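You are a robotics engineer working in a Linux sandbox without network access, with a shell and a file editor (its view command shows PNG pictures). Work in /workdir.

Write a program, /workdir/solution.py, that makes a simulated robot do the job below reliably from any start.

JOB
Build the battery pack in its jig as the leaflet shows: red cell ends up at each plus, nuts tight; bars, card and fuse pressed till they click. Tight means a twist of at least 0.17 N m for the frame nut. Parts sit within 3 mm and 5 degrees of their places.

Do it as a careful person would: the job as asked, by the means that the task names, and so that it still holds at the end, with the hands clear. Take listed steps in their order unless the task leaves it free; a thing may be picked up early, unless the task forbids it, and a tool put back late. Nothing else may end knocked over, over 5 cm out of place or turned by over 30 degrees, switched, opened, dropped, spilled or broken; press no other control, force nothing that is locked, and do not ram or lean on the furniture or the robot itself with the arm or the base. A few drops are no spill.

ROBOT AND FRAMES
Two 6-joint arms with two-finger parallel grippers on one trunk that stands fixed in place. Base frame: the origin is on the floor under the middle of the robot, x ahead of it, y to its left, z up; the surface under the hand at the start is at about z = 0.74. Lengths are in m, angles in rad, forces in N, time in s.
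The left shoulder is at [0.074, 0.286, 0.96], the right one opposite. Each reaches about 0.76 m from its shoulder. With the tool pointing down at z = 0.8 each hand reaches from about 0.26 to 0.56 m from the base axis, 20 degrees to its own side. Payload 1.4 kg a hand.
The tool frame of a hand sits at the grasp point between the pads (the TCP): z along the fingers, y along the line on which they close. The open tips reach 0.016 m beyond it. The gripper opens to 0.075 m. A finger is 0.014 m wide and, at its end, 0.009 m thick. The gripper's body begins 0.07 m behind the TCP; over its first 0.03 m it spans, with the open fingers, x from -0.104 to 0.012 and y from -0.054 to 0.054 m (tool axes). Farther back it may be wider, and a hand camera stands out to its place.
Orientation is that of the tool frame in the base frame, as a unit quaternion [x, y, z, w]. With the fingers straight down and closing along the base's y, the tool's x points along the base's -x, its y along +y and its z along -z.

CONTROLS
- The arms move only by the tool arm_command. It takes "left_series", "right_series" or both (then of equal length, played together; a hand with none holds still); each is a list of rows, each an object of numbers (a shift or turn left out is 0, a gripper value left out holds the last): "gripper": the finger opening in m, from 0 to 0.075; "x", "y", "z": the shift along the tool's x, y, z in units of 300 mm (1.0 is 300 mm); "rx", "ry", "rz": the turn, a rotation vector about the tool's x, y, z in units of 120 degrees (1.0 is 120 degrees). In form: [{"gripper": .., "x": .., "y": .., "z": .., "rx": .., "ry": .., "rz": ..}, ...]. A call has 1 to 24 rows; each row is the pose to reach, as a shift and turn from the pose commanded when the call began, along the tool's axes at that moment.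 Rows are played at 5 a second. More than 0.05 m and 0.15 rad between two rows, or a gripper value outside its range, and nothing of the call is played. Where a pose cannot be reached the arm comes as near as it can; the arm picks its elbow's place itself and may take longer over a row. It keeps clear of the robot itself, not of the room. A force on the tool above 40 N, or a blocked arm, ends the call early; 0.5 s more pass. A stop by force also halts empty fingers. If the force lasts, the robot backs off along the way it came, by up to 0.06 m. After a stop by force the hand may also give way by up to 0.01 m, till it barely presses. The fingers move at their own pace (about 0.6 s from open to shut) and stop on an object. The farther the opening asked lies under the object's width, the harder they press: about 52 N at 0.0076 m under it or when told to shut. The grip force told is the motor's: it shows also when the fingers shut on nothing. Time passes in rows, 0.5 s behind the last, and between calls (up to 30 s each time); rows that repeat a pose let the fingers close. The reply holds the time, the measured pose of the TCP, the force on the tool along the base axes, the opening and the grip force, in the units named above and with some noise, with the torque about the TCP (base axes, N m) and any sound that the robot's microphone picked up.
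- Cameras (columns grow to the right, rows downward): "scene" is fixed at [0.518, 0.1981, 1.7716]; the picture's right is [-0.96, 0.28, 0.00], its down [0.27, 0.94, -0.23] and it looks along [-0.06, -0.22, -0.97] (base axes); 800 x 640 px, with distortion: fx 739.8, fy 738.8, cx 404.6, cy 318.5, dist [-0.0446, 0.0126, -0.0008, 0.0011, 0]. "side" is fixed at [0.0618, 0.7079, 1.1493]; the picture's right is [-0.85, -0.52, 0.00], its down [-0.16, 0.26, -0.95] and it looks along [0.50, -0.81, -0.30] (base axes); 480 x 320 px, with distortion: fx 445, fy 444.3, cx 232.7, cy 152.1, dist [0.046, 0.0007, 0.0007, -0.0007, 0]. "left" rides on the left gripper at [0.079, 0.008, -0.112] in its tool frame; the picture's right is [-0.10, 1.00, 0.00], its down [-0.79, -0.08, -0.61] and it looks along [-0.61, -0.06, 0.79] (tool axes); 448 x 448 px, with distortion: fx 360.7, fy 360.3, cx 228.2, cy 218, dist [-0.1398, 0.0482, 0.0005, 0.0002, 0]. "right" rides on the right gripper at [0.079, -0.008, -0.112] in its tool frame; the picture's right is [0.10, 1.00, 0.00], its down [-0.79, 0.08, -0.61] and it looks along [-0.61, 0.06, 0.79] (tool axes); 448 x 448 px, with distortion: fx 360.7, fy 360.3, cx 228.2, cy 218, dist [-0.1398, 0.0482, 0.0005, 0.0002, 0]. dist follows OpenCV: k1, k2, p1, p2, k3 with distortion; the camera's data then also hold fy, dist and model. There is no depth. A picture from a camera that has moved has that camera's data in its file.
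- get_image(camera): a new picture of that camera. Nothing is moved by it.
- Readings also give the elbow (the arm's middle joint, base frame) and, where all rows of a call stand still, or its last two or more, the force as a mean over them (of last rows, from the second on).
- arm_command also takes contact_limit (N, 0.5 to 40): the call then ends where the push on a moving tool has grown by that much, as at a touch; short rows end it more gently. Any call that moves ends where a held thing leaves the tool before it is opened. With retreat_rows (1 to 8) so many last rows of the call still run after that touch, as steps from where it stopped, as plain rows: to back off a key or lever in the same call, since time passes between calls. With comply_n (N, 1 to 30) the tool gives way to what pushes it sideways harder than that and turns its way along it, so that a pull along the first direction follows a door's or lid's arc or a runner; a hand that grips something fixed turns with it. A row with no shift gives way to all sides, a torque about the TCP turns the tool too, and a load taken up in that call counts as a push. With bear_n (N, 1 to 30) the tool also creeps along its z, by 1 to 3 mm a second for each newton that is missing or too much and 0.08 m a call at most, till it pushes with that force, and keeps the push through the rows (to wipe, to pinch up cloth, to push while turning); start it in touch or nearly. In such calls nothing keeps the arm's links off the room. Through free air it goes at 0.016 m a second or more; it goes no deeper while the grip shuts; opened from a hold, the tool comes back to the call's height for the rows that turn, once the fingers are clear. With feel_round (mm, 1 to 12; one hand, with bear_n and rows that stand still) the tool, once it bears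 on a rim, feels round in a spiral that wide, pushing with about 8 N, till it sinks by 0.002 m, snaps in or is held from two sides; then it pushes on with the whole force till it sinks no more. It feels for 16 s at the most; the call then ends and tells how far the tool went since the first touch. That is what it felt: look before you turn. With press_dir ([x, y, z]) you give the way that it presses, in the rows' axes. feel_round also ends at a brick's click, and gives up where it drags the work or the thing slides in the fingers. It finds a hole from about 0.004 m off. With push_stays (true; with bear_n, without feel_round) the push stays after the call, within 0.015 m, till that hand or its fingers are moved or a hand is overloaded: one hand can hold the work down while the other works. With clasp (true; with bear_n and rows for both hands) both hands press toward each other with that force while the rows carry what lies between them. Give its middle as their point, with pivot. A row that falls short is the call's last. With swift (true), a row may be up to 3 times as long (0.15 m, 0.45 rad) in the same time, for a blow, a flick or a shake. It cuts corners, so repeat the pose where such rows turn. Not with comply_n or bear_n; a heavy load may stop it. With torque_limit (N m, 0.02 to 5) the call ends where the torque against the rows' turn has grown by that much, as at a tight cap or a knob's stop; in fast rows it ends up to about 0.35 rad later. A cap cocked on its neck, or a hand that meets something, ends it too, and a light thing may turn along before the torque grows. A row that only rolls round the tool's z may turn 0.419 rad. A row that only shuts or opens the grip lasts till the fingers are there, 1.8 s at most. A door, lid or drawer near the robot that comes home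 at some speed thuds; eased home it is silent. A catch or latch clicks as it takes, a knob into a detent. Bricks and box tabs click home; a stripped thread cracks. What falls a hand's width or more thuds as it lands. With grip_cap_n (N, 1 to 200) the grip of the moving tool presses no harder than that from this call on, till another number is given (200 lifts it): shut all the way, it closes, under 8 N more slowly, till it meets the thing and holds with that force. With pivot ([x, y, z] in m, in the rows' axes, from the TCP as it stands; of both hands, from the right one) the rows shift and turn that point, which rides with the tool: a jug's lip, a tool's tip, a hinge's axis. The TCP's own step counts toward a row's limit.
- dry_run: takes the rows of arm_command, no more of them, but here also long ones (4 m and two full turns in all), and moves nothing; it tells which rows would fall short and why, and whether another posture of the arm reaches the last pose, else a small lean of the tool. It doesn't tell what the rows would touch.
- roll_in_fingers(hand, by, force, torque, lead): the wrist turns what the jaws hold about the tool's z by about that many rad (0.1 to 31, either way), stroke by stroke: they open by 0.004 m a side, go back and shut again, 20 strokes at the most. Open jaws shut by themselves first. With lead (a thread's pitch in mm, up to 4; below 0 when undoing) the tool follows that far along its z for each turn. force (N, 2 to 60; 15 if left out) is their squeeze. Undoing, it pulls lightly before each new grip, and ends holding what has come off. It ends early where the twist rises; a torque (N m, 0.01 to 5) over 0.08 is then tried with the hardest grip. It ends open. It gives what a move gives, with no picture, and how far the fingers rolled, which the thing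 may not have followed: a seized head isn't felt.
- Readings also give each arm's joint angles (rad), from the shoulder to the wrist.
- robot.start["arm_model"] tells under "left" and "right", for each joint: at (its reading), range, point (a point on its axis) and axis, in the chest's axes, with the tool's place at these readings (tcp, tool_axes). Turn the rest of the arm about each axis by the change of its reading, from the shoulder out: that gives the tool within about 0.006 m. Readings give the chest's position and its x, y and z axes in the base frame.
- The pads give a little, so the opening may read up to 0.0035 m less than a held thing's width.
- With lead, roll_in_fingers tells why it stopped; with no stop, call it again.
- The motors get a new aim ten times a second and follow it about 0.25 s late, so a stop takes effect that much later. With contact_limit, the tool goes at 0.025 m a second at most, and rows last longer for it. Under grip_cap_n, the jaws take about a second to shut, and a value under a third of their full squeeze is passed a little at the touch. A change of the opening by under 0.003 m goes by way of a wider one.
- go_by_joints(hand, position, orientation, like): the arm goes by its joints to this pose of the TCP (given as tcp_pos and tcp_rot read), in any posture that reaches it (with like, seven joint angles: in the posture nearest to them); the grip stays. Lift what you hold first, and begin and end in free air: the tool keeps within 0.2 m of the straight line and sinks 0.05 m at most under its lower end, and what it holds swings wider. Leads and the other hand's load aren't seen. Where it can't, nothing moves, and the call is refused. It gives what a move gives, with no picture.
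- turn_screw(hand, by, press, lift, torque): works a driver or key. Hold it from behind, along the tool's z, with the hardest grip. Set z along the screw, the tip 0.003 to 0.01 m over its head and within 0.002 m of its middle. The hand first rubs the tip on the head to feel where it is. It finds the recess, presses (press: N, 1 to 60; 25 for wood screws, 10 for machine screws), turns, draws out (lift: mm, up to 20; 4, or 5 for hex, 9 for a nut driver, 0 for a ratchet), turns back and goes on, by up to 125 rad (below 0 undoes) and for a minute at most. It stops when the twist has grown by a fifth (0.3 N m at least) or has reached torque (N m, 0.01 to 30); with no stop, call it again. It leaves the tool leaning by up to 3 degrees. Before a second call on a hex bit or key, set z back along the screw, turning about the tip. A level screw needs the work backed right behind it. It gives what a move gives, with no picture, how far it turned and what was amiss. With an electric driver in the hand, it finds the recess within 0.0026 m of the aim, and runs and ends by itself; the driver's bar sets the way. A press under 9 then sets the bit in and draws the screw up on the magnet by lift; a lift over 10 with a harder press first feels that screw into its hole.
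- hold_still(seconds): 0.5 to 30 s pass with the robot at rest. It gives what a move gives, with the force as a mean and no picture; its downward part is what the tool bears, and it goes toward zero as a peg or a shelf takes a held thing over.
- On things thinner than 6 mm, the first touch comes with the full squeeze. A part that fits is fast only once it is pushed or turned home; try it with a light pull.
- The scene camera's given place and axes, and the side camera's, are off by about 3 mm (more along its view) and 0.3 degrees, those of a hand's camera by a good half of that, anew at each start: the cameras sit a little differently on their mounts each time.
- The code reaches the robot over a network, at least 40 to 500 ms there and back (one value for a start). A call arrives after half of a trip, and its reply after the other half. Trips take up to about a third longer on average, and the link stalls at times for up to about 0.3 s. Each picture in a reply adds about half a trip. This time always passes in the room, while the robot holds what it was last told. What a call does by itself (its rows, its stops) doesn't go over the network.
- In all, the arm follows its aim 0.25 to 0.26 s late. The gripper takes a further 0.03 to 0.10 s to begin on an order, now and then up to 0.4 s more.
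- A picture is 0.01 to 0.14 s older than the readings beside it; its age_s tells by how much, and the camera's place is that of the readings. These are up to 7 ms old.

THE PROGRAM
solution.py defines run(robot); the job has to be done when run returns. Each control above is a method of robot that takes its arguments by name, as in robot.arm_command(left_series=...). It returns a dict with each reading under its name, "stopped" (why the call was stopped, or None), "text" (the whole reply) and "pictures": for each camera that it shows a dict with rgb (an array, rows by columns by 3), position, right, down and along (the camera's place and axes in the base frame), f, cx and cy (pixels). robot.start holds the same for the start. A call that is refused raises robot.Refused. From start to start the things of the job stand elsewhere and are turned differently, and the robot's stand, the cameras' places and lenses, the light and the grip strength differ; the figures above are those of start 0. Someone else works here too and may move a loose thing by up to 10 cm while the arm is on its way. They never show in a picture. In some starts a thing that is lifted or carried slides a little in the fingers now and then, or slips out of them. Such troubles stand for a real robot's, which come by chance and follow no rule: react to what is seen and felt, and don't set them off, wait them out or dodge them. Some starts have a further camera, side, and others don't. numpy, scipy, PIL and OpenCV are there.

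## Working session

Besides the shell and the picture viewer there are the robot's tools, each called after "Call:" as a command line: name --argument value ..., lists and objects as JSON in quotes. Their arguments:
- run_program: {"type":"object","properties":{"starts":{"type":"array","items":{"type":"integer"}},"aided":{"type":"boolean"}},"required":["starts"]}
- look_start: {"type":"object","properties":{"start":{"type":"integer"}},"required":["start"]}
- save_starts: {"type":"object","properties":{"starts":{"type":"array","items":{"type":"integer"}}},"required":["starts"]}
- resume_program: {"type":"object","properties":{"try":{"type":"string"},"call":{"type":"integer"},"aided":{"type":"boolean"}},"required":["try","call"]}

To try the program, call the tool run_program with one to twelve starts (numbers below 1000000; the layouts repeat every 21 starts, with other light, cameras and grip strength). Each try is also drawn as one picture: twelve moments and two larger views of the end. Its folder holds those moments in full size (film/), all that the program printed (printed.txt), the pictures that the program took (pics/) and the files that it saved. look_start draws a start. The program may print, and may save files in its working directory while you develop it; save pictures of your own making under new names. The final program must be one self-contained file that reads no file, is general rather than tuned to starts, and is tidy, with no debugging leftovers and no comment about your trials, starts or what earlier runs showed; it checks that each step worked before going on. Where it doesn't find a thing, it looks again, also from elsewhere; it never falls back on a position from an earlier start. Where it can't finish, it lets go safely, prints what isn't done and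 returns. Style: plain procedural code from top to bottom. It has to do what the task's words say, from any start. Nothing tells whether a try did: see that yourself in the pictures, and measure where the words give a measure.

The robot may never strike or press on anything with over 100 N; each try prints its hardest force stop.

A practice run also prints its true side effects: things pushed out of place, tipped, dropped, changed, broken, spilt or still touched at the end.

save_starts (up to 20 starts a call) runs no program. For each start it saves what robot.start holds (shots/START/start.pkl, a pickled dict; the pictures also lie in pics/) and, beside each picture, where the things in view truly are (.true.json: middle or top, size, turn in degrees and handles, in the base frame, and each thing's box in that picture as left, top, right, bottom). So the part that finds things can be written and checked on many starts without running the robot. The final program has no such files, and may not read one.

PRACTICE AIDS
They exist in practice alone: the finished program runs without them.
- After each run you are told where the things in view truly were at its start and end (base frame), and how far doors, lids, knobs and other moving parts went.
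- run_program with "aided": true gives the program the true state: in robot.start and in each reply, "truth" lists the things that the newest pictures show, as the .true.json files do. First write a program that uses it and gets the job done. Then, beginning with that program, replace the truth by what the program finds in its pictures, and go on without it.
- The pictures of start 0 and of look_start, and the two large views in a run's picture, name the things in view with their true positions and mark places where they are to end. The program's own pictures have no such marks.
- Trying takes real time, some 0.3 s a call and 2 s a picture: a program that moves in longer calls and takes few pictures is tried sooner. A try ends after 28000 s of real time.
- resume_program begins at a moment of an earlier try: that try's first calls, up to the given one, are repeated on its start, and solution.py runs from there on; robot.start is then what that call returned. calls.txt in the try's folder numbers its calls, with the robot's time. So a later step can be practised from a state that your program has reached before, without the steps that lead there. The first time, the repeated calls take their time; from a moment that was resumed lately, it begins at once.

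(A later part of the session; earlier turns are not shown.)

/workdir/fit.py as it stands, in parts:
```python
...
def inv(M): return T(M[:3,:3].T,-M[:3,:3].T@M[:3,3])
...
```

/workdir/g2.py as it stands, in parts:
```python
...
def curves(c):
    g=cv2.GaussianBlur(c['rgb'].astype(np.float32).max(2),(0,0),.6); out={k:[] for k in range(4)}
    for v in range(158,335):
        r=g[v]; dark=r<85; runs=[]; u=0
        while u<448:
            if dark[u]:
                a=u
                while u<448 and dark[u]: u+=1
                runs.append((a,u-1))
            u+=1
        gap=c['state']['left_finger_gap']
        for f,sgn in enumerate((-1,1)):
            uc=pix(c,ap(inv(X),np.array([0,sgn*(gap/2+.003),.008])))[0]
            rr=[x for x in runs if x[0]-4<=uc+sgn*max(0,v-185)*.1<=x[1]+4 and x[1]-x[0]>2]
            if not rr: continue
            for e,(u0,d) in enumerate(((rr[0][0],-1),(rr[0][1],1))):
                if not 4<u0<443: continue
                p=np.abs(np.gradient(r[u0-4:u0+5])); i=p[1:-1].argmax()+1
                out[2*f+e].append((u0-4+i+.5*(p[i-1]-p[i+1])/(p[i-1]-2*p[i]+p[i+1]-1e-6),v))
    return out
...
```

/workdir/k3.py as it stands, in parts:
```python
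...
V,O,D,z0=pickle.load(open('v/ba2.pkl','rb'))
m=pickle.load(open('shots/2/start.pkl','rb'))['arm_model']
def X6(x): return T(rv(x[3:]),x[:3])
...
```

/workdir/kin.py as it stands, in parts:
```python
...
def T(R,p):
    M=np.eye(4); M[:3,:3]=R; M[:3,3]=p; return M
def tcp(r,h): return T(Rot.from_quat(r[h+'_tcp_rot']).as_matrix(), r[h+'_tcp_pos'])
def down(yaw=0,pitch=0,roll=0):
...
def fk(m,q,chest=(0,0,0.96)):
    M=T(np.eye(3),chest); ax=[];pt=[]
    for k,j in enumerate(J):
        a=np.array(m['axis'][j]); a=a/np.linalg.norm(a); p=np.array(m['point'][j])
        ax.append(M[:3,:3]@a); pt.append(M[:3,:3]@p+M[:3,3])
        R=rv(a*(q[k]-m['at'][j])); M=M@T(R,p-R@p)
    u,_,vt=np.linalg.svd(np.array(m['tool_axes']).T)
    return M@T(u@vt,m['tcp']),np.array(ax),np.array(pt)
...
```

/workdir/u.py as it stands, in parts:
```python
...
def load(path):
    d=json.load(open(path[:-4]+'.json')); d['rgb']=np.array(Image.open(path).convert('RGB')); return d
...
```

```bash
mkdir -p /workdir/src && cd /workdir/src && cat > a_geom.py <<'EOF'
"""Builds the battery pack in its jig, step by step as the leaflet shows.

Every part has a small edge-and-colour model. One Kalman filter holds the poses of the parts
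together with the errors of the arms and cameras, and each picture updates it. A planner picks
the hand and the grasp for each part, by way of the table where one grasp will not do.
Lengths are in mm and angles in rad, unless a name says otherwise.
"""
from types import SimpleNamespace as Record

import cv2
import numpy as np
from scipy.spatial.transform import Rotation

cv2.setNumThreads(1)
DEG = np.pi / 180
world = Record()


class Trouble(Exception):
    """A step did not work out."""


# ---------------------------------------------------------------- poses

def pose(at=(0, 0, 0), turn=(0, 0, 0)):
    matrix = np.eye(4)
    matrix[:3, :3] = cv2.Rodrigues(np.array(turn, float))[0]
    matrix[:3, 3] = at
    return matrix


def pose_of_axes(axes, at):
    u, _, vt = np.linalg.svd(np.transpose(axes))
    matrix = pose(at)
    matrix[:3, :3] = u @ vt
    return matrix


def moved(matrix, step):
    return matrix @ pose(step[:3], step[3:])


def offset(a, b):
    """The shift and turn that lead from pose a to pose b, in a's axes."""
    step = np.linalg.inv(a) @ b
    return np.r_[step[:3, 3], Rotation.from_matrix(step[:3, :3]).as_rotvec()]


def apply(matrix, points):
    return np.asarray(points) @ matrix[:3, :3].T + matrix[:3, 3]


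def adjoint(matrix):
    """Turns a small motion given in this frame into one given in the outer frame."""
    turn = matrix[:3, :3]
    return np.block([[turn, np.cross(matrix[:3, 3], turn.T).T], [np.zeros((3, 3)), turn]])


def raised(matrix, height):
    return pose((0, 0, height)) @ matrix


def pointing_down(at, yaw=0.0, pitch=0.0):
    return pose(at, (0, 0, yaw)) @ pose(turn=(0, np.pi - pitch, 0))


def length(vectors):
    return np.linalg.norm(vectors, axis=-1)


def lattice(*axes):
    return np.stack(np.meshgrid(*axes, indexing="ij"), -1).reshape(-1, len(axes))


def evenly(low, high, step):
    count = max(1, round((high - low) / step))
    return low + (np.arange(count) + 0.5) * (high - low) / count

EOF
cat > b_parts.py <<'EOF'

# ---------------------------------------------------------------- the parts
# A part is made of boxes and upright rods; x is its depth, y its length, z = 0 its underside.
# Very thin ones are prints and hole rims.

def box(x, y, z, colour=None):
    low, high = np.array([np.sort(s) if np.ndim(s) else (-s, s) for s in (x, y, z)], float).T
    return Record(low=low, high=high, colour=colour, round=False)


def rod(x, y, radius, z, colour=None):
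    solid = box((x - radius, x + radius), (y - radius, y + radius), z, colour)
    solid.round = True
    return solid


def skin(level):
    return level - 0.1, level + 0.1


def screws(x, y, level):
    return [rod(a * x, b * y, 2.6, skin(level)) for a in BOTH for b in BOTH]


def bar(half, colour):
    return [box(7.85, half, (6.3, 15.5), colour), box(3.5, half - 5, (0, 6.3), "hidden")]


def cell(*top):
    return [rod(0, 0, 8.9, (0, 63.8), "green"), *top]


BOTH = (-1, 1)
ROW = 12.4
POCKETS = [77 - 22 * i for i in range(8)]
POSTS = (106.5, -106.5)
RACK_HOLES = [(a * 27.3, y) for a in BOTH for y in (-75, -25, 25, 75)]
SOLIDS = {
    "jig": [box(44.3, 143.3, (0, 10.5), "wood"), *screws(38.5, 137.7, 10.5)]
    + [box(37.2, (b * 122.5, b * 130.4), (10.5, 17.3), "wood") for b in BOTH]
    + [box((a * 29.3, a * 37.2), (b * 85, b * 122.5), (10.5, 17.3), "wood") for a in BOTH for b in BOTH],
    "cell rack": [box(49.7, 99.4, (0, 21.4), "wood"), *screws(44.7, 93.4, 21.4)]
    + [rod(x, y, 10.6, skin(21.4)) for x, y in RACK_HOLES],
    "card rack": [box(49.6, 39.7, (0, 16.5), "wood"), *screws(44.6, 33.7, 16.5)]
    + [box((27.3, 31.1), (b * 3, b * 12.6), skin(16.5)) for b in BOTH],
    "holder": [box(27.8, 120.5, (0, 17.4), "grey"), box((-20.7, -17.7), (-64.9, -3.7), skin(17.4))]
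    + [box((-20.6, -17.8), (y - 4.3, y + 4.3), skin(17.4)) for y in (41.5, 57.4)]
    + [rod(ROW, y, 9.4, skin(17.4)) for y in POCKETS]
    + [rod(ROW, y, 6.3, (17.4, 60), "grey") for y in POSTS]
    + [rod(ROW, y, 2.9, (60, 86.8)) for y in POSTS],
    "frame": [box(15.1, 120.2, (0, 12.15), "grey")]
    + [rod(0, y, 4.8, skin(12.15)) for y in POCKETS] + [rod(0, y, 3.6, skin(12.15)) for y in POSTS]
    + [box((a * 10.7, a * 15.2), y, skin(12.15), colour) for a in BOTH
       for y, colour in (((46, 86), "red"), (42, "yellow"), ((-86, -46), "blue"))]
    + [box(skin(a * 15.1), y, (0, 12.15), colour) for a in BOTH
       for y, colour in (((46, 86), "red"), (42, "yellow"), ((-86, -46), "blue"))],
    "plus cell": cell(rod(0, 0, 7.8, skin(63.8), "red"), rod(0, 0, 3.2, skin(64))),
    "minus cell": cell(rod(0, 0, 7.5, skin(63.8), "silver")),
    "nut": [rod(0, 0, 11.4, (0, 15.1), "brass"), rod(0, 0, 3.8, skin(15.1))],
    "blue bar": bar(19.5, "blue"),
    "yellow bar": bar(42, "yellow"),
    "red bar": bar(19.5, "red"),
    "card": [box(0.8, 29.6, (0, 38), "board")],
    "fuse": [box(3.9, 14.15, (10.8, 30.2), "orange")]
    + [box(0.45, (b * 4.6, b * 11.3), (0, 10.8), "silver") for b in BOTH],
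}


def is_print(solid):
    return min(solid.high - solid.low) < 0.5


def outline_of(solid):
    """The corners of a solid's cross-section."""
    middle, half = (solid.high + solid.low)[:2] / 2, (solid.high - solid.low)[:2] / 2
    if not solid.round:
        return middle + half * np.array([(-1, -1), (1, -1), (1, 1), (-1, 1)])
    angles = np.arange(24) * np.pi / 12
    return middle + 1.005 * half * np.c_[np.cos(angles), np.sin(angles)]


def is_inside(solid, points, margin):
    away = np.abs(points - (solid.high + solid.low) / 2) / ((solid.high - solid.low) / 2 + margin)
    return (away.max(1) < 1) & ((length(away[:, :2]) < 1) | (not solid.round))


def edges_of(solid, step):
    """Rows of point, direction times length, the two face normals, and 1 if it is only a contour."""
    rows, up = [], np.array([0, 0, 1.0])
    size = solid.high - solid.low
    ring = np.c_[outline_of(solid), np.zeros(24 if solid.round else 4)]
    sides = np.roll(ring, -1, 0) - ring
    normals = np.cross(sides, up) / length(sides)[:, None]

    def line(start, along, face, other, contour=0):
        parts = evenly(0, 1, step / length(along))
        rows.extend(np.r_[start + part * along, along / len(parts), face, other, contour] for part in parts)

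    for i, (corner, side) in enumerate(zip(ring, sides)):
        if length(side) > 1 or solid.round:
            line(corner + solid.high[2] * up, side, up, normals[i])
            if size[2] > 1:
                line(corner + solid.low[2] * up, side, -up, normals[i])
        if size[2] > 1:
            line(corner + solid.low[2] * up, size[2] * up, normals[i - 1], normals[i], solid.round)
    return np.array(rows)


def faces_of(solid, step):
    """Rows of point and normal, spread over the surface."""
    rows = []
    for axis in (2,) if solid.round else (0, 1, 2):
        for sign, level in ((-1, solid.low[axis]), (1, solid.high[axis])):
            spans = [[level] if k == axis else evenly(solid.low[k], solid.high[k], step) for k in range(3)]
            rows += [np.r_[point, sign * np.eye(3)[axis]] for point in lattice(*spans)]
    if solid.round and not is_print(solid):
        ring = outline_of(solid)[::2]
        normals = (ring - ring.mean(0)) / length(ring - ring.mean(0))[:, None]
        rows += [np.r_[point, z, normal, 0] for point, normal in zip(0.99 * ring + 0.01 * ring.mean(0), normals)
                 for z in evenly(solid.low[2], solid.high[2], step)]
    rows = np.array(rows)
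    return rows[is_inside(solid, rows[:, :3], 0.01)]


def shape_of(solids):
    corners = [np.array([(*xy, z) for xy in outline_of(s) for z in (s.low[2], s.high[2])]) for s in solids]
    low, high = np.vstack(corners).min(0), np.vstack(corners).max(0)
    step = 2 if length(high - low) < 100 else 3.5
    probes, colours = [], []
    for solid in solids:
        if solid.colour in COLOURS:
            rows = faces_of(solid, step)
            for other in solids:
                if other is not solid:
                    rows = rows[~is_inside(other, rows[:, :3] + 0.05 * rows[:, 3:], 0)]
            probes.append(rows)
            colours += [list(COLOURS).index(solid.colour)] * len(rows)
    return Record(edges=np.vstack([edges_of(s, step) for s in solids if s.colour != "hidden"]),
                  probes=np.vstack(probes), colours=np.array(colours),
                  solids=[s for s in solids if not is_print(s)],
                  corners=[c for c, s in zip(corners, solids) if not is_print(s)],
                  middle=(low + high) / 2, radius=length(high - low) / 2)

EOF
cd /workdir; python - <<'EOF'
import pickle,numpy as np
for s in range(20):
    d=pickle.load(open(f'shots/{s}/start.pkl','rb'))
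    print(s,{k:(v.get('model'),round(v['f']),v['rgb'].shape[0]) for k,v in d['pictures'].items()},np.round(d['pictures']['scene']['position'],2),d['chest position'],d['left_tcp_pos'],d['right_tcp_pos'])
EOF
```

```text
0 {'scene': ('radial', 740, 640), 'right': ('radial', 361, 448), 'left': ('radial', 361, 448), 'side': ('radial', 445, 320)} [0.52 0.2  1.77] [-0.0, 0.0, 0.96] [0.2702, 0.0475, 0.9842] [0.3088, -0.2458, 0.984]
1 {'scene': ('radial', 817, 640), 'right': ('radial', 361, 448), 'left': ('radial', 361, 448), 'side': ('radial', 445, 320)} [ 0.22 -0.16  2.21] [-0.0001, -0.0001, 0.96] [0.3155, 0.1134, 0.9841] [0.2617, -0.4624, 0.9838]
2 {'scene': ('radial', 711, 640), 'right': ('radial', 361, 448), 'left': ('radial', 361, 448), 'side': ('radial', 445, 320)} [ 0.64 -0.24  1.81] [0.0001, 0.0001, 0.9599] [0.2977, 0.1508, 0.9843] [0.2795, -0.4337, 1.0096]
3 {'scene': ('radial', 645, 640), 'right': ('radial', 361, 448), 'left': ('radial', 361, 448), 'side': ('radial', 427, 320)} [ 0.65 -0.32  1.79] [-0.0, -0.0, 0.9597] [0.2632, 0.0707, 1.0142] [0.3227, -0.2279, 0.9843]
4 {'scene': ('radial', 817, 640), 'right': ('radial', 361, 448), 'left': ('radial', 361, 448), 'side': ('radial', 425, 320)} [0.06 0.24 2.11] [-0.0001, -0.0002, 0.9601] [0.2976, 0.1504, 0.9847] [0.2563, -0.469, 0.9829]
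5 {'scene': ('radial', 817, 640), 'right': ('radial', 361, 448), 'left': ('radial', 361, 448), 'side': ('radial', 428, 320)} [0.68 0.1  2.11] [-0.0, 0.0001, 0.9601] [0.273, 0.0256, 0.9841] [0.3293, -0.2185, 1.0081]
6 {'scene': ('radial', 685, 640), 'right': ('radial', 361, 448), 'left': ('radial', 361, 448), 'side': ('radial', 401, 320)} [0.49 0.01 1.75] [0.0001, 0.0001, 0.9601] [0.2682, 0.0561, 0.985] [0.3077, -0.2473, 1.0212]
7 {'scene': ('radial', 730, 640), 'right': ('radial', 361, 448), 'left': ('radial', 361, 448), 'side': ('radial', 380, 320)} [ 0.18 -0.26  1.76] [-0.0002, -0.0, 0.96] [0.3033, 0.1408, 1.0084] [0.2508, -0.4695, 1.0299]
8 {'scene': ('radial', 813, 640), 'right': ('radial', 361, 448), 'left': ('radial', 361, 448), 'side': ('radial', 445, 320)} [ 0.61 -0.38  2.1 ] [0.0, -0.0002, 0.9599] [0.274, 0.0126, 0.9844] [0.3028, -0.2533, 1.02]
9 {'scene': ('radial', 692, 640), 'right': ('radial', 361, 448), 'left': ('radial', 361, 448), 'side': ('radial', 445, 320)} [ 0.19 -0.35  1.8 ] [0.0, 0.0, 0.96] [0.2903, 0.1668, 0.9842] [0.2826, -0.4297, 0.9814]
10 {'scene': ('radial', 749, 640), 'right': ('radial', 361, 448), 'left': ('radial', 361, 448), 'side': ('radial', 388, 320)} [ 0.16 -0.29  1.77] [-0.0, 0.0001, 0.9599] [0.3163, 0.1094, 0.984] [0.2492, -0.4763, 0.9839]
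11 {'scene': ('radial', 646, 640), 'right': ('radial', 361, 448), 'left': ('radial', 361, 448), 'side': ('radial', 441, 320)} [ 0.15 -0.14  1.85] [-0.0001, 0.0001, 0.9601] [0.2632, 0.0785, 0.9841] [0.2502, -0.4717, 0.9846]
12 {'scene': ('radial', 712, 640), 'right': ('radial', 361, 448), 'left': ('radial', 361, 448), 'side': ('radial', 443, 320)} [ 0.23 -0.1   1.86] [0.0, -0.0001, 0.9601] [0.2968, 0.4059, 0.9829] [0.2954, -0.2621, 0.9842]
13 {'scene': ('radial', 778, 640), 'right': ('radial', 361, 448), 'left': ('radial', 361, 448), 'side': ('radial', 445, 320)} [ 0.08 -0.38  1.78] [-0.0001, 0.0001, 0.96] [0.2721, 0.0161, 0.9847] [0.2139, -0.5085, 0.9839]
14 {'scene': ('radial', 787, 640), 'right': ('radial', 361, 448), 'left': ('radial', 361, 448), 'side': ('radial', 445, 320)} [ 0.02 -0.11  1.74] [0.0, -0.0, 0.96] [0.2723, 0.0052, 0.9849] [0.3314, -0.3595, 0.9842]
15 {'scene': ('radial', 817, 640), 'right': ('radial', 361, 448), 'left': ('radial', 361, 448), 'side': ('radial', 382, 320)} [0.21 0.16 1.78] [-0.0004, 0.0, 0.9601] [0.2937, 0.1608, 0.9844] [0.266, -0.4531, 1.0187]
16 {'scene': ('radial', 817, 640), 'right': ('radial', 361, 448), 'left': ('radial', 361, 448), 'side': ('radial', 422, 320)} [ 0.18 -0.2   1.84] [0.0002, 0.0001, 0.96] [0.3005, 0.1467, 1.0117] [0.2806, -0.4307, 0.983]
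17 {'scene': ('radial', 776, 640), 'right': ('radial', 361, 448), 'left': ('radial', 361, 448), 'side': ('radial', 445, 320)} [ 0.19 -0.35  1.76] [0.0001, -0.0002, 0.96] [0.2911, 0.1635, 0.9856] [0.2636, -0.4552, 0.9839]
18 {'scene': ('radial', 784, 640), 'right': ('radial', 361, 448), 'left': ('radial', 361, 448), 'side': ('radial', 429, 320)} [ 0.21 -0.32  1.81] [0.0, 0.0001, 0.96] [0.3064, 0.1335, 0.9845] [0.2501, -0.4742, 0.9833]
19 {'scene': ('radial', 790, 640), 'right': ('radial', 361, 448), 'left': ('radial', 361, 448), 'side': ('radial', 445, 320)} [ 0.2  -0.24  1.83] [-0.0, -0.0001, 0.9599] [0.2652, 0.0691, 1.0128] [0.2241, -0.5008, 0.9848]
```

```bash
cd /workdir/src && cat > c_filter.py <<'EOF'

# ---------------------------------------------------------------- the arms

# Cross-sections of a finger in the tool frame: its far edge x, its thickness, and z.
FINGER = [(-2, 1.6, 15), (-7.2, 2.9, 10.5), (-16.4, 5, 0), (-25, 6.6, -8.3), (-38, 11, -23),
          (-55, 18.5, -40), (-94, 25, -55)]
FINGER_BACK = 6


def hand_blocks(gap):
    """The fingers, body, motor and camera of a hand, each as eight corners in the tool frame."""
    blocks = []
    for side in BOTH:
        cuts = [lattice((x, FINGER_BACK), side * (gap / 2 + np.array([0, thick])), [z]) for x, thick, z in FINGER]
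        blocks += [np.vstack(pair) for pair in zip(cuts, cuts[1:])]
    wide = max(50, gap / 2 + 31)
    return blocks + [lattice((-94, 8), (-wide, wide), (-90, -55)), lattice((-76, -10), (-33, 33), (-205, -90)),
                     lattice((-10, 100), (-21, 21), (-135, -108))]


def chain(arm, joints):
    """The tool's pose at these joint angles, and the motion that each joint gives it."""
    link, motions = np.eye(4), []
    for axis, point, angle in zip(arm.axes, arm.points, joints - arm.at):
        along = link[:3, :3] @ axis
        motions.append(np.r_[np.cross(apply(link, point), along), along])
        link = link @ pose(point, axis * angle) @ pose(-point)
    return link @ arm.tool, np.transpose(motions)


def bends(arm, tools):
    """The angles between the links that bring the tool to each of these poses."""
    shoulder, upper, fore, neck = arm.links
    x, y, height = np.moveaxis(tools[..., :3, :3] @ arm.wrist + tools[..., :3, 3] - arm.foot, -1, 0)
    swing = np.arctan2(y, x)
    cos, sin = np.cos(swing)[..., None], np.sin(swing)[..., None]
    outward = cos * tools[..., 0, :3] + sin * tools[..., 1, :3]
    sideways = cos * tools[..., 1, :3] - sin * tools[..., 0, :3]
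    lean = np.arctan2(outward[..., 2], -tools[..., 2, 2])
    hinge = np.cos(lean)[..., None] * outward + np.sin(lean)[..., None] * tools[..., 2, :3]
    out, up = np.hypot(x, y) - shoulder - neck * np.sin(lean), height + neck * np.cos(lean)
    elbow = np.arccos(np.clip((out ** 2 + up ** 2 - upper ** 2 - fore ** 2) / (2 * upper * fore), -1, 1))
    lift = np.arctan2(out, up) - np.arctan2(fore * np.sin(elbow), upper + fore * np.cos(elbow))
    return np.stack([swing, lift, elbow, np.pi - lean - lift - elbow, np.arcsin(np.clip(sideways[..., 2], -1, 1)),
                     np.arctan2(hinge[..., 1], -hinge[..., 0])], -1)


def joints_for(arm, tools):
    return arm.at + arm.signs * (bends(arm, tools) - arm.bends)


def read_pose(reply, name):
    return pose(1000 * np.array(reply[name + "_tcp_pos"]), Rotation.from_quat(reply[name + "_tcp_rot"]).as_rotvec())


def camera_pose(picture):
    return pose_of_axes([picture["right"], picture["down"], picture["along"]], 1000 * np.array(picture["position"]))


def add_arm(name, side, start):
    model = start["arm_model"][name]
    used = [i for i, axis in enumerate(model["axis"]) if any(axis)]
    chest = pose_of_axes(start["chest axes"], 1000 * np.array(start["chest position"]))
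    axes = np.array(model["axis"])[used] @ chest[:3, :3].T
    points = apply(chest, 1000 * np.array(model["point"])[used])
    tool = chest @ pose_of_axes(model["tool_axes"], 1000 * np.array(model["tcp"]))
    wrist = points[5] + axes[5] * ((points[4] - points[5]) @ axes[5])
    arm = Record(name=name, kind="arm", side=side, axes=axes / length(axes)[:, None], points=points, tool=tool,
                 at=np.array(model["at"])[used], limits=np.array(model["range"])[used].T,
                 foot=np.r_[points[0, :2], points[1, 2]], wrist=apply(np.linalg.inv(tool), wrist),
                 links=(length((points[1] - points[0])[:2]), *length(np.diff([*points[1:4], wrist], axis=0))),
                 read=read_pose(start, name), gap=1000 * start[name + "_finger_gap"], slot=new_slot(18), held=None)
    arm.bends = bends(arm, tool)
    arm.signs = np.sign([(bends(arm, chain(arm, arm.at + 0.01 * e)[0]) - arm.bends) @ e for e in np.eye(6)])
    usual = pointing_down((400, side * 100, 820))
    arm.usual = joints_for(arm, usual)
    world.spread[arm.slot, arm.slot] = np.diag(np.repeat([0.045, 0.012, PLAY], 6) ** 2)
    arm.base = add_node(None, pose(arm.foot), [25] * 3 + [0.02] * 3)
    arm.mount = np.linalg.inv(arm.read) @ camera_pose(start["pictures"][name])
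    arm.camera = add_node(arm, arm.mount, [2] * 3 + [0.004] * 3)
    slope = (np.linalg.inv(adjoint(usual)) @ locate_hand(arm, usual)[1])[:3]
    correct(slope, np.zeros(3), 8.0 ** 2 * np.eye(3), 1e3 * np.eye(3))
    return arm


# ---------------------------------------------------------------- the filter
# A node is a pose on a parent: the table, a hand or another part. An arm has an offset, a gain
# and some play at each joint, which tell where its hand truly is when it is read somewhere.

STATES = 192
PLAY = 0.003


def new_slot(size):
    world.used += size
    return slice(world.used - size, world.used)


def add_node(parent, local, doubt, kind="node", **fields):
    node = Record(slot=new_slot(6), kind=kind, **fields)
    world.nodes.append(node)
    settle(node, parent, local, doubt)
    return node


def settle(node, parent, local, doubt, about=None):
    """Puts a node on a parent anew, forgetting what was known of it."""
    node.parent, node.local = parent, local
    world.spread[node.slot] = world.spread[:, node.slot] = 0
    loosen(node, doubt, about)


def loosen(node, doubt, about=None):
    """Adds doubt along and round the parent's axes, about a point that is given in them."""
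    if about is None:
        about = apply(node.local, node.shape.middle if hasattr(node, "shape") else np.zeros(3))
    root = adjoint(np.linalg.inv(node.local) @ pose(about)) * doubt
    world.spread[node.slot, node.slot] += root @ root.T


def locate_hand(arm, read):
    joints = joints_for(arm, read)
    zero, gain, play = world.state[arm.slot].reshape(3, 6)
    tool, motions = chain(arm, joints + zero + gain * (joints - arm.usual) + play)
    base, slope = locate(arm.base)
    base = base @ pose(-arm.foot)
    slope[:, arm.slot] = adjoint(base) @ np.hstack([motions, motions * (joints - arm.usual), motions])
    return base @ tool, slope


def locate(node):
    """A node's pose in the base frame, and how it moves with the filter's states."""
    if node is None:
        return np.eye(4), np.zeros((6, STATES))
    if node.kind == "arm":
        return locate_hand(node, node.read)
    place, slope = locate(node.parent)
    place = place @ node.local
    slope[:, node.slot] += adjoint(place)
    return place, slope


def where(node):
    return locate(node)[0]


def reading_for(arm, target):
    """The pose that the arm reads when its hand is truly at the target."""
    read = target
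    for _ in range(4):
        read = read @ np.linalg.inv(locate_hand(arm, read)[0]) @ target
    return read


def note_pose(arm, read):
    """Takes a new reading. The play in the joints is the less known the farther they have moved."""
    keep = np.exp(-np.abs(joints_for(arm, read) - joints_for(arm, arm.read)).max() / 0.25)
    play = slice(arm.slot.stop - 6, arm.slot.stop)
    world.state[play] *= keep
    world.spread[play] *= keep
    world.spread[:, play] *= keep
    world.spread[play, play] += (1 - keep ** 2) * PLAY ** 2 * np.eye(6)
    arm.read = read


def correct(slope, found, floor, weight):
    """Takes in a best fit that was found with the prior slope . spread . slope' + floor and this information."""
    link = world.spread @ slope.T
    prior = slope @ link + floor
    world.state += link @ np.linalg.solve(prior, found)
    world.spread -= link @ np.linalg.solve(np.eye(len(found)) + weight @ prior, weight) @ link.T
    world.spread = (world.spread + world.spread.T) / 2
    for node in world.nodes:
        node.local = moved(node.local, world.state[node.slot])
        world.state[node.slot] = 0

EOF
cat > d_vision.py <<'EOF'

# ---------------------------------------------------------------- pictures

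def project(shot, points):
    """Pixels of points that are given in the camera's axes."""
    depth = np.maximum(points[..., 2], 5)
    x, y = points[..., 0] / depth, points[..., 1] / depth
    k1, k2, p1, p2, k3 = shot.dist
    r2 = np.minimum(x * x + y * y, 1.5)
    scale = 1 + r2 * (k1 + r2 * (k2 + r2 * k3))
    bent = [x * scale + 2 * p1 * x * y + p2 * (r2 + 2 * x * x), y * scale + p1 * (r2 + 2 * y * y) + 2 * p2 * x * y]
    return np.stack(bent, -1) * shot.focus + shot.centre


def pixels_of(shot, points):
    return project(shot, apply(np.linalg.inv(where(shot.camera)), points))


def sample(image, pixels, outside=0):
    """The image at a grid of pixels (rows by columns by 2)."""
    return cv2.remap(image, np.float32(pixels), None, cv2.INTER_LINEAR, borderValue=(outside,) * 4)


def blur(image, width):
    return cv2.GaussianBlur(image, (0, 0), width)


def fill(mask, pixels, value=1):
    cv2.fillConvexPoly(mask, cv2.convexHull(np.int32(np.round(np.clip(pixels, -9999, 9999)))), value)


def tint_of(rgb):
    """Red against green, and yellow against blue, whatever the brightness."""
    red, green, blue = np.moveaxis(rgb, -1, 0)
    return np.stack([red - green, (red + green) / 2 - blue], -1) / (rgb.mean(-1, keepdims=True) + 12)


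def likeness(tint, colour):
    """From 0 to 1: how like a colour these tints are. Glare may have washed it out."""
    middle, width, palest = COLOURS[colour]
    middle = np.float32(middle)
    strength = np.clip(tint @ middle / (middle @ middle), palest, 1.25)[..., None]
    return np.exp(-0.5 * ((tint - strength * middle) ** 2).sum(-1) / width ** 2)


def gradients(rgb):
    smooth = blur(rgb, 0.6)
    return [cv2.Sobel(smooth, cv2.CV_32F, dx, 1 - dx, ksize=1) / 2 for dx in (1, 0)]


def edge_field(rgb):
    """Each pixel's edge as a vector at twice its angle, near 1 long where it is clear."""
    gx, gy = gradients(rgb)
    xx, yy, xy = (gx * gx).sum(2), (gy * gy).sum(2), (gx * gy).sum(2)
    faint = (0.05 * blur(rgb.mean(2), 2) + 3) ** 2
    return np.dstack([xx - yy, 2 * xy]) / (xx + yy + faint)[..., None]


def robot_mask(shot):
    """Where the robot hides the view."""
    mask = np.zeros(shot.rgb.shape[:2], np.uint8)
    for arm in world.arms:
        if shot.camera is arm.camera:
            for block in hand_blocks(arm.gap)[:-2]:
                fill(mask, project(shot, apply(np.linalg.inv(arm.camera.local), block)))
        elif shot.camera is world.scene:
            hand, joints = where(arm), bends(arm, arm.read)
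            for block in hand_blocks(arm.gap):
                fill(mask, pixels_of(shot, apply(hand, block + 8 * np.sign(block - block.mean(0)))))
            leans = np.cumsum(np.r_[0, joints[1:4]]) + (np.pi / 2, 0, 0, 0)
            links = np.c_[np.outer(np.sin(leans), (np.cos(joints[0]), np.sin(joints[0]))), np.cos(leans)]
            knots = arm.foot + np.cumsum(links * np.array(arm.links)[:, None], 0)
            for ends in zip(knots, knots[1:]):
                fill(mask, pixels_of(shot, np.vstack([end + 50 * lattice(BOTH, BOTH, BOTH) for end in ends])))
    return cv2.dilate(mask, np.ones((7, 7), np.uint8))


def develop(picture, camera):
    """Works out from a picture all that the fits need."""
    rgb = np.float32(picture["rgb"])
    shot = Record(camera=camera, rgb=rgb, dist=picture.get("dist", np.zeros(5)), gradients=gradients(rgb),
                  focus=np.array([picture["f"], picture.get("fy", picture["f"])]),
                  centre=np.array([picture["cx"], picture["cy"]]), field=edge_field(rgb), likeness={})
    shot.mask = robot_mask(shot)
    shot.tint = tint_of(blur(rgb, 0.7) * camera.balance)
    return shot


def colour_map(shot, index):
    if index not in shot.likeness:
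        shot.likeness[index] = likeness(shot.tint, list(COLOURS)[index])
    return shot.likeness[index]


# ---------------------------------------------------------------- fitting parts to a picture

def is_hidden(eye, points, blockers):
    """Which points lie behind a solid of one of these (shape, pose) pairs."""
    hidden = np.zeros(len(points), bool)
    rays = (points - eye) / length(points - eye)[:, None]
    for shape, place in blockers:
        middle = apply(place, shape.middle) - eye
        near = np.flatnonzero(middle @ middle - (rays @ middle) ** 2 < shape.radius ** 2)
        if not len(near):
            continue
        start = apply(np.linalg.inv(place), eye)
        ray = (points[near] - eye) @ place[:3, :3] + 1e-9
        for solid in shape.solids:
            a, b = (solid.low + 0.3 - start) / ray, (solid.high - 0.3 - start) / ray
            enter, leave = np.minimum(a, b).max(1), np.maximum(a, b).min(1)
            if solid.round:
                away, radius = start[:2] - (solid.low + solid.high)[:2] / 2, (solid.high - solid.low)[0] / 2 - 0.3
                square, dot = (ray[:, :2] ** 2).sum(1), ray[:, :2] @ away
                half = np.sqrt(np.maximum(dot ** 2 - square * (away @ away - radius ** 2), 0))
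                enter, leave = np.maximum(enter, (-dot - half) / square), np.minimum(leave, (half - dot) / square)
            hidden[near] |= np.maximum(enter, 0) < np.minimum(leave, 1)
    return hidden


def in_sight(shot, camera, subjects, blockers):
    """The edge samples and colour probes of these (shape, pose) pairs that a camera at this pose sees."""
    edges, probes, colours, eye = [], [], [], camera[:3, 3]
    for shape, place in subjects:
        own_eye = apply(np.linalg.inv(place), eye)
        rows = shape.edges
        a, b = (((own_eye - rows[:, :3]) * rows[:, k:k + 3]).sum(1) > 0 for k in (6, 9))
        rows = rows[np.where(rows[:, 12] > 0, a != b, a | b)]
        edges.append(np.c_[apply(place, rows[:, :3]), rows[:, 3:6] @ place[:3, :3].T])
        toward = own_eye - shape.probes[:, :3]
        facing = np.flatnonzero((toward * shape.probes[:, 3:]).sum(1) > 0.4 * length(toward))
        facing = facing[np.random.default_rng(0).permutation(len(facing))[:150]]
        probes.append(apply(place, shape.probes[facing, :3]))
        colours.append(shape.colours[facing])
    edges, probes, colours = np.vstack(edges), np.vstack(probes), np.concatenate(colours)
    points = np.vstack([edges[:, :3], probes])
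    local = apply(np.linalg.inv(camera), points)
    pixels = project(shot, local)
    seen = (length(local[:, :2]) < 1.1 * local[:, 2]) & (sample(shot.mask, pixels[None], 1)[0] == 0)
    seen &= ((pixels > 4) & (pixels < np.array(shot.mask.shape[::-1]) - 5)).all(1)
    seen[seen] = ~is_hidden(eye, points[seen], blockers)
    on_edge, on_face = seen[:len(edges)], seen[len(edges):]
    return Record(edges=edges[on_edge], probes=probes[on_face], colours=colours[on_face], share=on_edge.mean())


def flow(shot, view, points):
    """The pixels of points, and how they move with a small motion of the frame they are given in."""
    pixels = project(shot, apply(view, points))
    shifts = np.stack([project(shot, apply(view, points + 0.01 * e)) - pixels for e in np.eye(3)], -1) / 0.01
    return pixels, np.concatenate([shifts, np.cross(points[:, None], shifts)], -1)


def edge_flow(shot, view, edges):
    """As flow, with each sample's normal and length in the picture."""
    pixels, slopes = flow(shot, view, edges[:, :3])
    along = np.einsum("nij,nj->ni", slopes[..., :3], edges[:, 3:])
    size = length(along) + 1e-9
    return pixels, slopes, along[:, ::-1] * (1, -1) / size[:, None], size


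def rough_search(shot, view, sight, prior):
    """The motion within the prior that best lays the model over the picture's edges and colours."""
    pixels, slopes, normals, size = edge_flow(shot, view, sight.edges[::len(sight.edges) // 250 + 1])
    doubled = np.float32(np.c_[normals[:, 0] ** 2 - normals[:, 1] ** 2, 2 * normals.prod(1)] * size[:, None] / size.sum())
    every = len(sight.probes) // 80 + 1
    spots, spot_slopes = flow(shot, view, sight.probes[::every])
    colours = sight.colours[::every]
    root = np.linalg.cholesky(prior)
    _, widths, modes = np.linalg.svd((slopes @ root).reshape(-1, 6) / np.sqrt(len(pixels)), full_matrices=False)
    modes, best, reach = root @ modes.T / widths, np.zeros(6), 3 * widths
    while reach[0] > 1.6:
        step = 1.5
        while np.prod(2 * (reach // step) + 1) > 5000:
            step *= 1.15
        tries = best + lattice(*[np.arange(-n, n + 1) * step for n in reach // step])
        motions = np.float32(tries @ modes.T)
        moved_pixels = (motions @ np.float32(slopes).reshape(-1, 6).T).reshape(len(tries), -1, 2) + np.float32(pixels)
        score = sample(blur(shot.field, 0.5 * step), moved_pixels).reshape(len(tries), -1) @ doubled.ravel()
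        score *= max(1, step / 2.5)
        for colour in set(colours):
            moved_spots = spots[colours == colour] + np.einsum("nij,tj->tni", spot_slopes[colours == colour], motions)
            score += 0.5 * sample(colour_map(shot, colour), moved_spots).sum(1) / len(spots)
        best = tries[np.argmax(score - 0.006 * ((tries / widths) ** 2).sum(1))]
        reach = np.minimum(reach, step if step > 1.5 else 0)
    return modes @ best


def nearest_edges(shot, pixels, normals, reach):
    """How far along its normal each sample finds an edge in the picture, and whether it does."""
    steps = np.arange(-reach - 0.5, reach + 0.6, 0.5)
    line = pixels[:, None] + normals[:, None] * steps[:, None]
    aside = (normals[:, ::-1] * (1, -1))[:, None]
    gx, gy = (sum(sample(image, line + k * aside) for k in (-1, 0, 1)) / 3 for image in shot.gradients)
    nx, ny = normals.T[:, :, None, None]
    across, along = length(gx * nx + gy * ny), length(gx * ny - gy * nx)
    faint = 0.02 * sample(shot.rgb, line).mean((1, 2))[:, None] + 2
    inner = across[:, 1:-1]
    peak = (inner >= across[:, :-2]) & (inner > across[:, 2:]) & (inner > faint) & (inner > 1.5 * along[:, 1:-1])
    merit = peak * np.sqrt(np.minimum(inner, 30)) * np.exp(-(steps[1:-1] / reach) ** 2)
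    best = merit.argmax(1) + 1
    a, b, c = (across[np.arange(len(pixels)), best + k] for k in (-1, 0, 1))
    return steps[best] + 0.25 * (a - c) / np.minimum(a - 2 * b + c, -1e-6), merit.max(1) > 0


def fine_search(shot, view, edges, prior, motion):
    """Draws the model's edges onto the picture's: the motion, its information and the share that fits."""
    stiffness = np.linalg.inv(prior)
    for reach in (3, 2.5, 2):
        pixels, slopes, normals, size = edge_flow(shot, moved(view, motion), edges)
        misses, found = nearest_edges(shot, pixels, normals, reach)
        rows, worth, step = np.einsum("ni,nij->nj", normals, slopes), np.minimum(size, 6) / 3, np.zeros(6)
        for _ in range(4):
            weights = worth * found / (1 + ((misses - rows @ step) * 2.5 / reach) ** 2) ** 2
            weight = rows.T @ (rows * weights[:, None])
            step = np.linalg.solve(weight + stiffness, rows.T @ (weights * misses) - stiffness @ motion)
        motion = motion + step
    return motion, weight, np.average(found & (np.abs(misses - rows @ step) < 1), weights=worth)


def fit(shot, subjects, blockers, prior):
    """Fits (shape, pose) pairs to a picture as one body. The motion is given in the first one's frame."""
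    into = np.linalg.inv(subjects[0][1])
    subjects, blockers = ([(shape, into @ place) for shape, place in pairs] for pairs in (subjects, blockers))
    camera = into @ where(shot.camera)
    view = np.linalg.inv(camera)
    sight = in_sight(shot, camera, subjects, subjects + blockers)
    if len(sight.edges) < 15:
        return None
    motion = rough_search(shot, view, sight, prior)
    sight = in_sight(shot, np.linalg.inv(moved(view, motion)), subjects, subjects + blockers)
    if len(sight.edges) < 15 or len(sight.probes) < 4:
        return None
    motion, weight, support = fine_search(shot, view, sight.edges, prior, motion)
    spots = project(shot, apply(moved(view, motion), sight.probes))[None]
    colour = np.mean([sample(colour_map(shot, k), spots[:, sight.colours == k]).mean() for k in set(sight.colours)])
    return Record(motion=motion, weight=weight, support=support, colour=colour, share=sight.share,
                  quality=support + 0.6 * colour)


def relative_slope(node, camera):
    """How a node moves against the camera, in its own axes, with the filter's states."""
    place, slope = locate(node)
    return np.linalg.inv(adjoint(place)) @ (slope - locate(camera)[1])


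def known(*left_out):
    return [thing for thing in world.things if thing.found and not any(thing is other for other in left_out)]


def placed(things):
    return [(thing.shape, where(thing)) for thing in things]

EOF
cat > /workdir/st.py <<'EOF'
import sys,pickle,numpy as np
sys.path.insert(0,'/workdir')
from ba0 import getviews, ap, inv, pix, opose
V,O,D,z0=pickle.load(open('v/ba2.pkl','rb'))
print(len(V),O,z0)
EOF
cd /workdir; python st.py
```

```text
47 [['jig', np.float64(374.95565611762476), np.float64(63.800835985785476), 0, np.float64(0.1921365013081266)], ['holder', np.float64(486.9966653886252), np.float64(234.77846651338413), 0, np.float64(-2.165768176924375)], ['frame', np.float64(580.0507776771029), np.float64(222.06683963870188), 0, np.float64(-5.312904255485013)], ['rack', np.float64(528.9354473832813), np.float64(-64.66332818569323), 0, np.float64(0.1710225247909402)], ['krack', np.float64(529.2739620856005), np.float64(-216.5332766324098), 0, np.float64(0.13337948059287066)], ['card', np.float64(506.48970284336065), np.float64(-216.62898856994119), np.float64(3.7710572993157663), np.float64(0.13480831661481787)], ['plus', np.float64(500.38206458614997), np.float64(73.57678246733768), 0, np.float64(-1.8928688780803614e-09)], ['plus', np.float64(366.2328215880556), np.float64(-146.48230546928917), 0, np.float64(7.595443885860386e-10)], ['plus', np.float64(632.4879084726416), np.float64(-123.46093261824683), 0, np.float64(-5.828228735468578e-11)], ['plus', np.float64(556.037496261991), np.float64(-39.8058308085159), np.float64(4.514091778764827), np.float64(1.9766653076953696e-10)], ['cell', np.float64(556.0630494175766), np.float64(9.795161023060732), np.float64(4.80504543954467), np.float64(7.912553736086273e-11)], ['cell', np.float64(556.3149003708411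), np.float64(-139.18331955479238), np.float64(4.559557220901892), np.float64(2.1247763928211918e-11)], ['cell', np.float64(501.601127881046), np.float64(-39.98014374970008), np.float64(4.694867434935959), np.float64(4.2880385861957053e-10)], ['cell', np.float64(501.746028439134), np.float64(-89.65849311155027), np.float64(4.744485320621328), np.float64(3.4276296095892584e-11)], ['bar', np.float64(382.632303406581), np.float64(266.52414511968715), 0, np.float64(-10.371725394376337)], ['bar', np.float64(314.1784914335333), np.float64(-159.14548365072915), 0, np.float64(-11.43014317065745)], ['long', np.float64(385.2105503389642), np.float64(-235.21753121876418), 0, np.float64(-19.45566235486975)], ['nut', np.float64(418.7835848566487), np.float64(320.2522686619674), 0, np.float64(-2.3343524098885473e-10)], ['nut', np.float64(329.31294070908507), np.float64(249.523587019863), 0, np.float64(-3.1392992601920462e-09)], ['fuse', np.float64(432.1013048535446), np.float64(-229.8377433183761), 0, np.float64(8.475533674451007)]] 747.0059154640963
```

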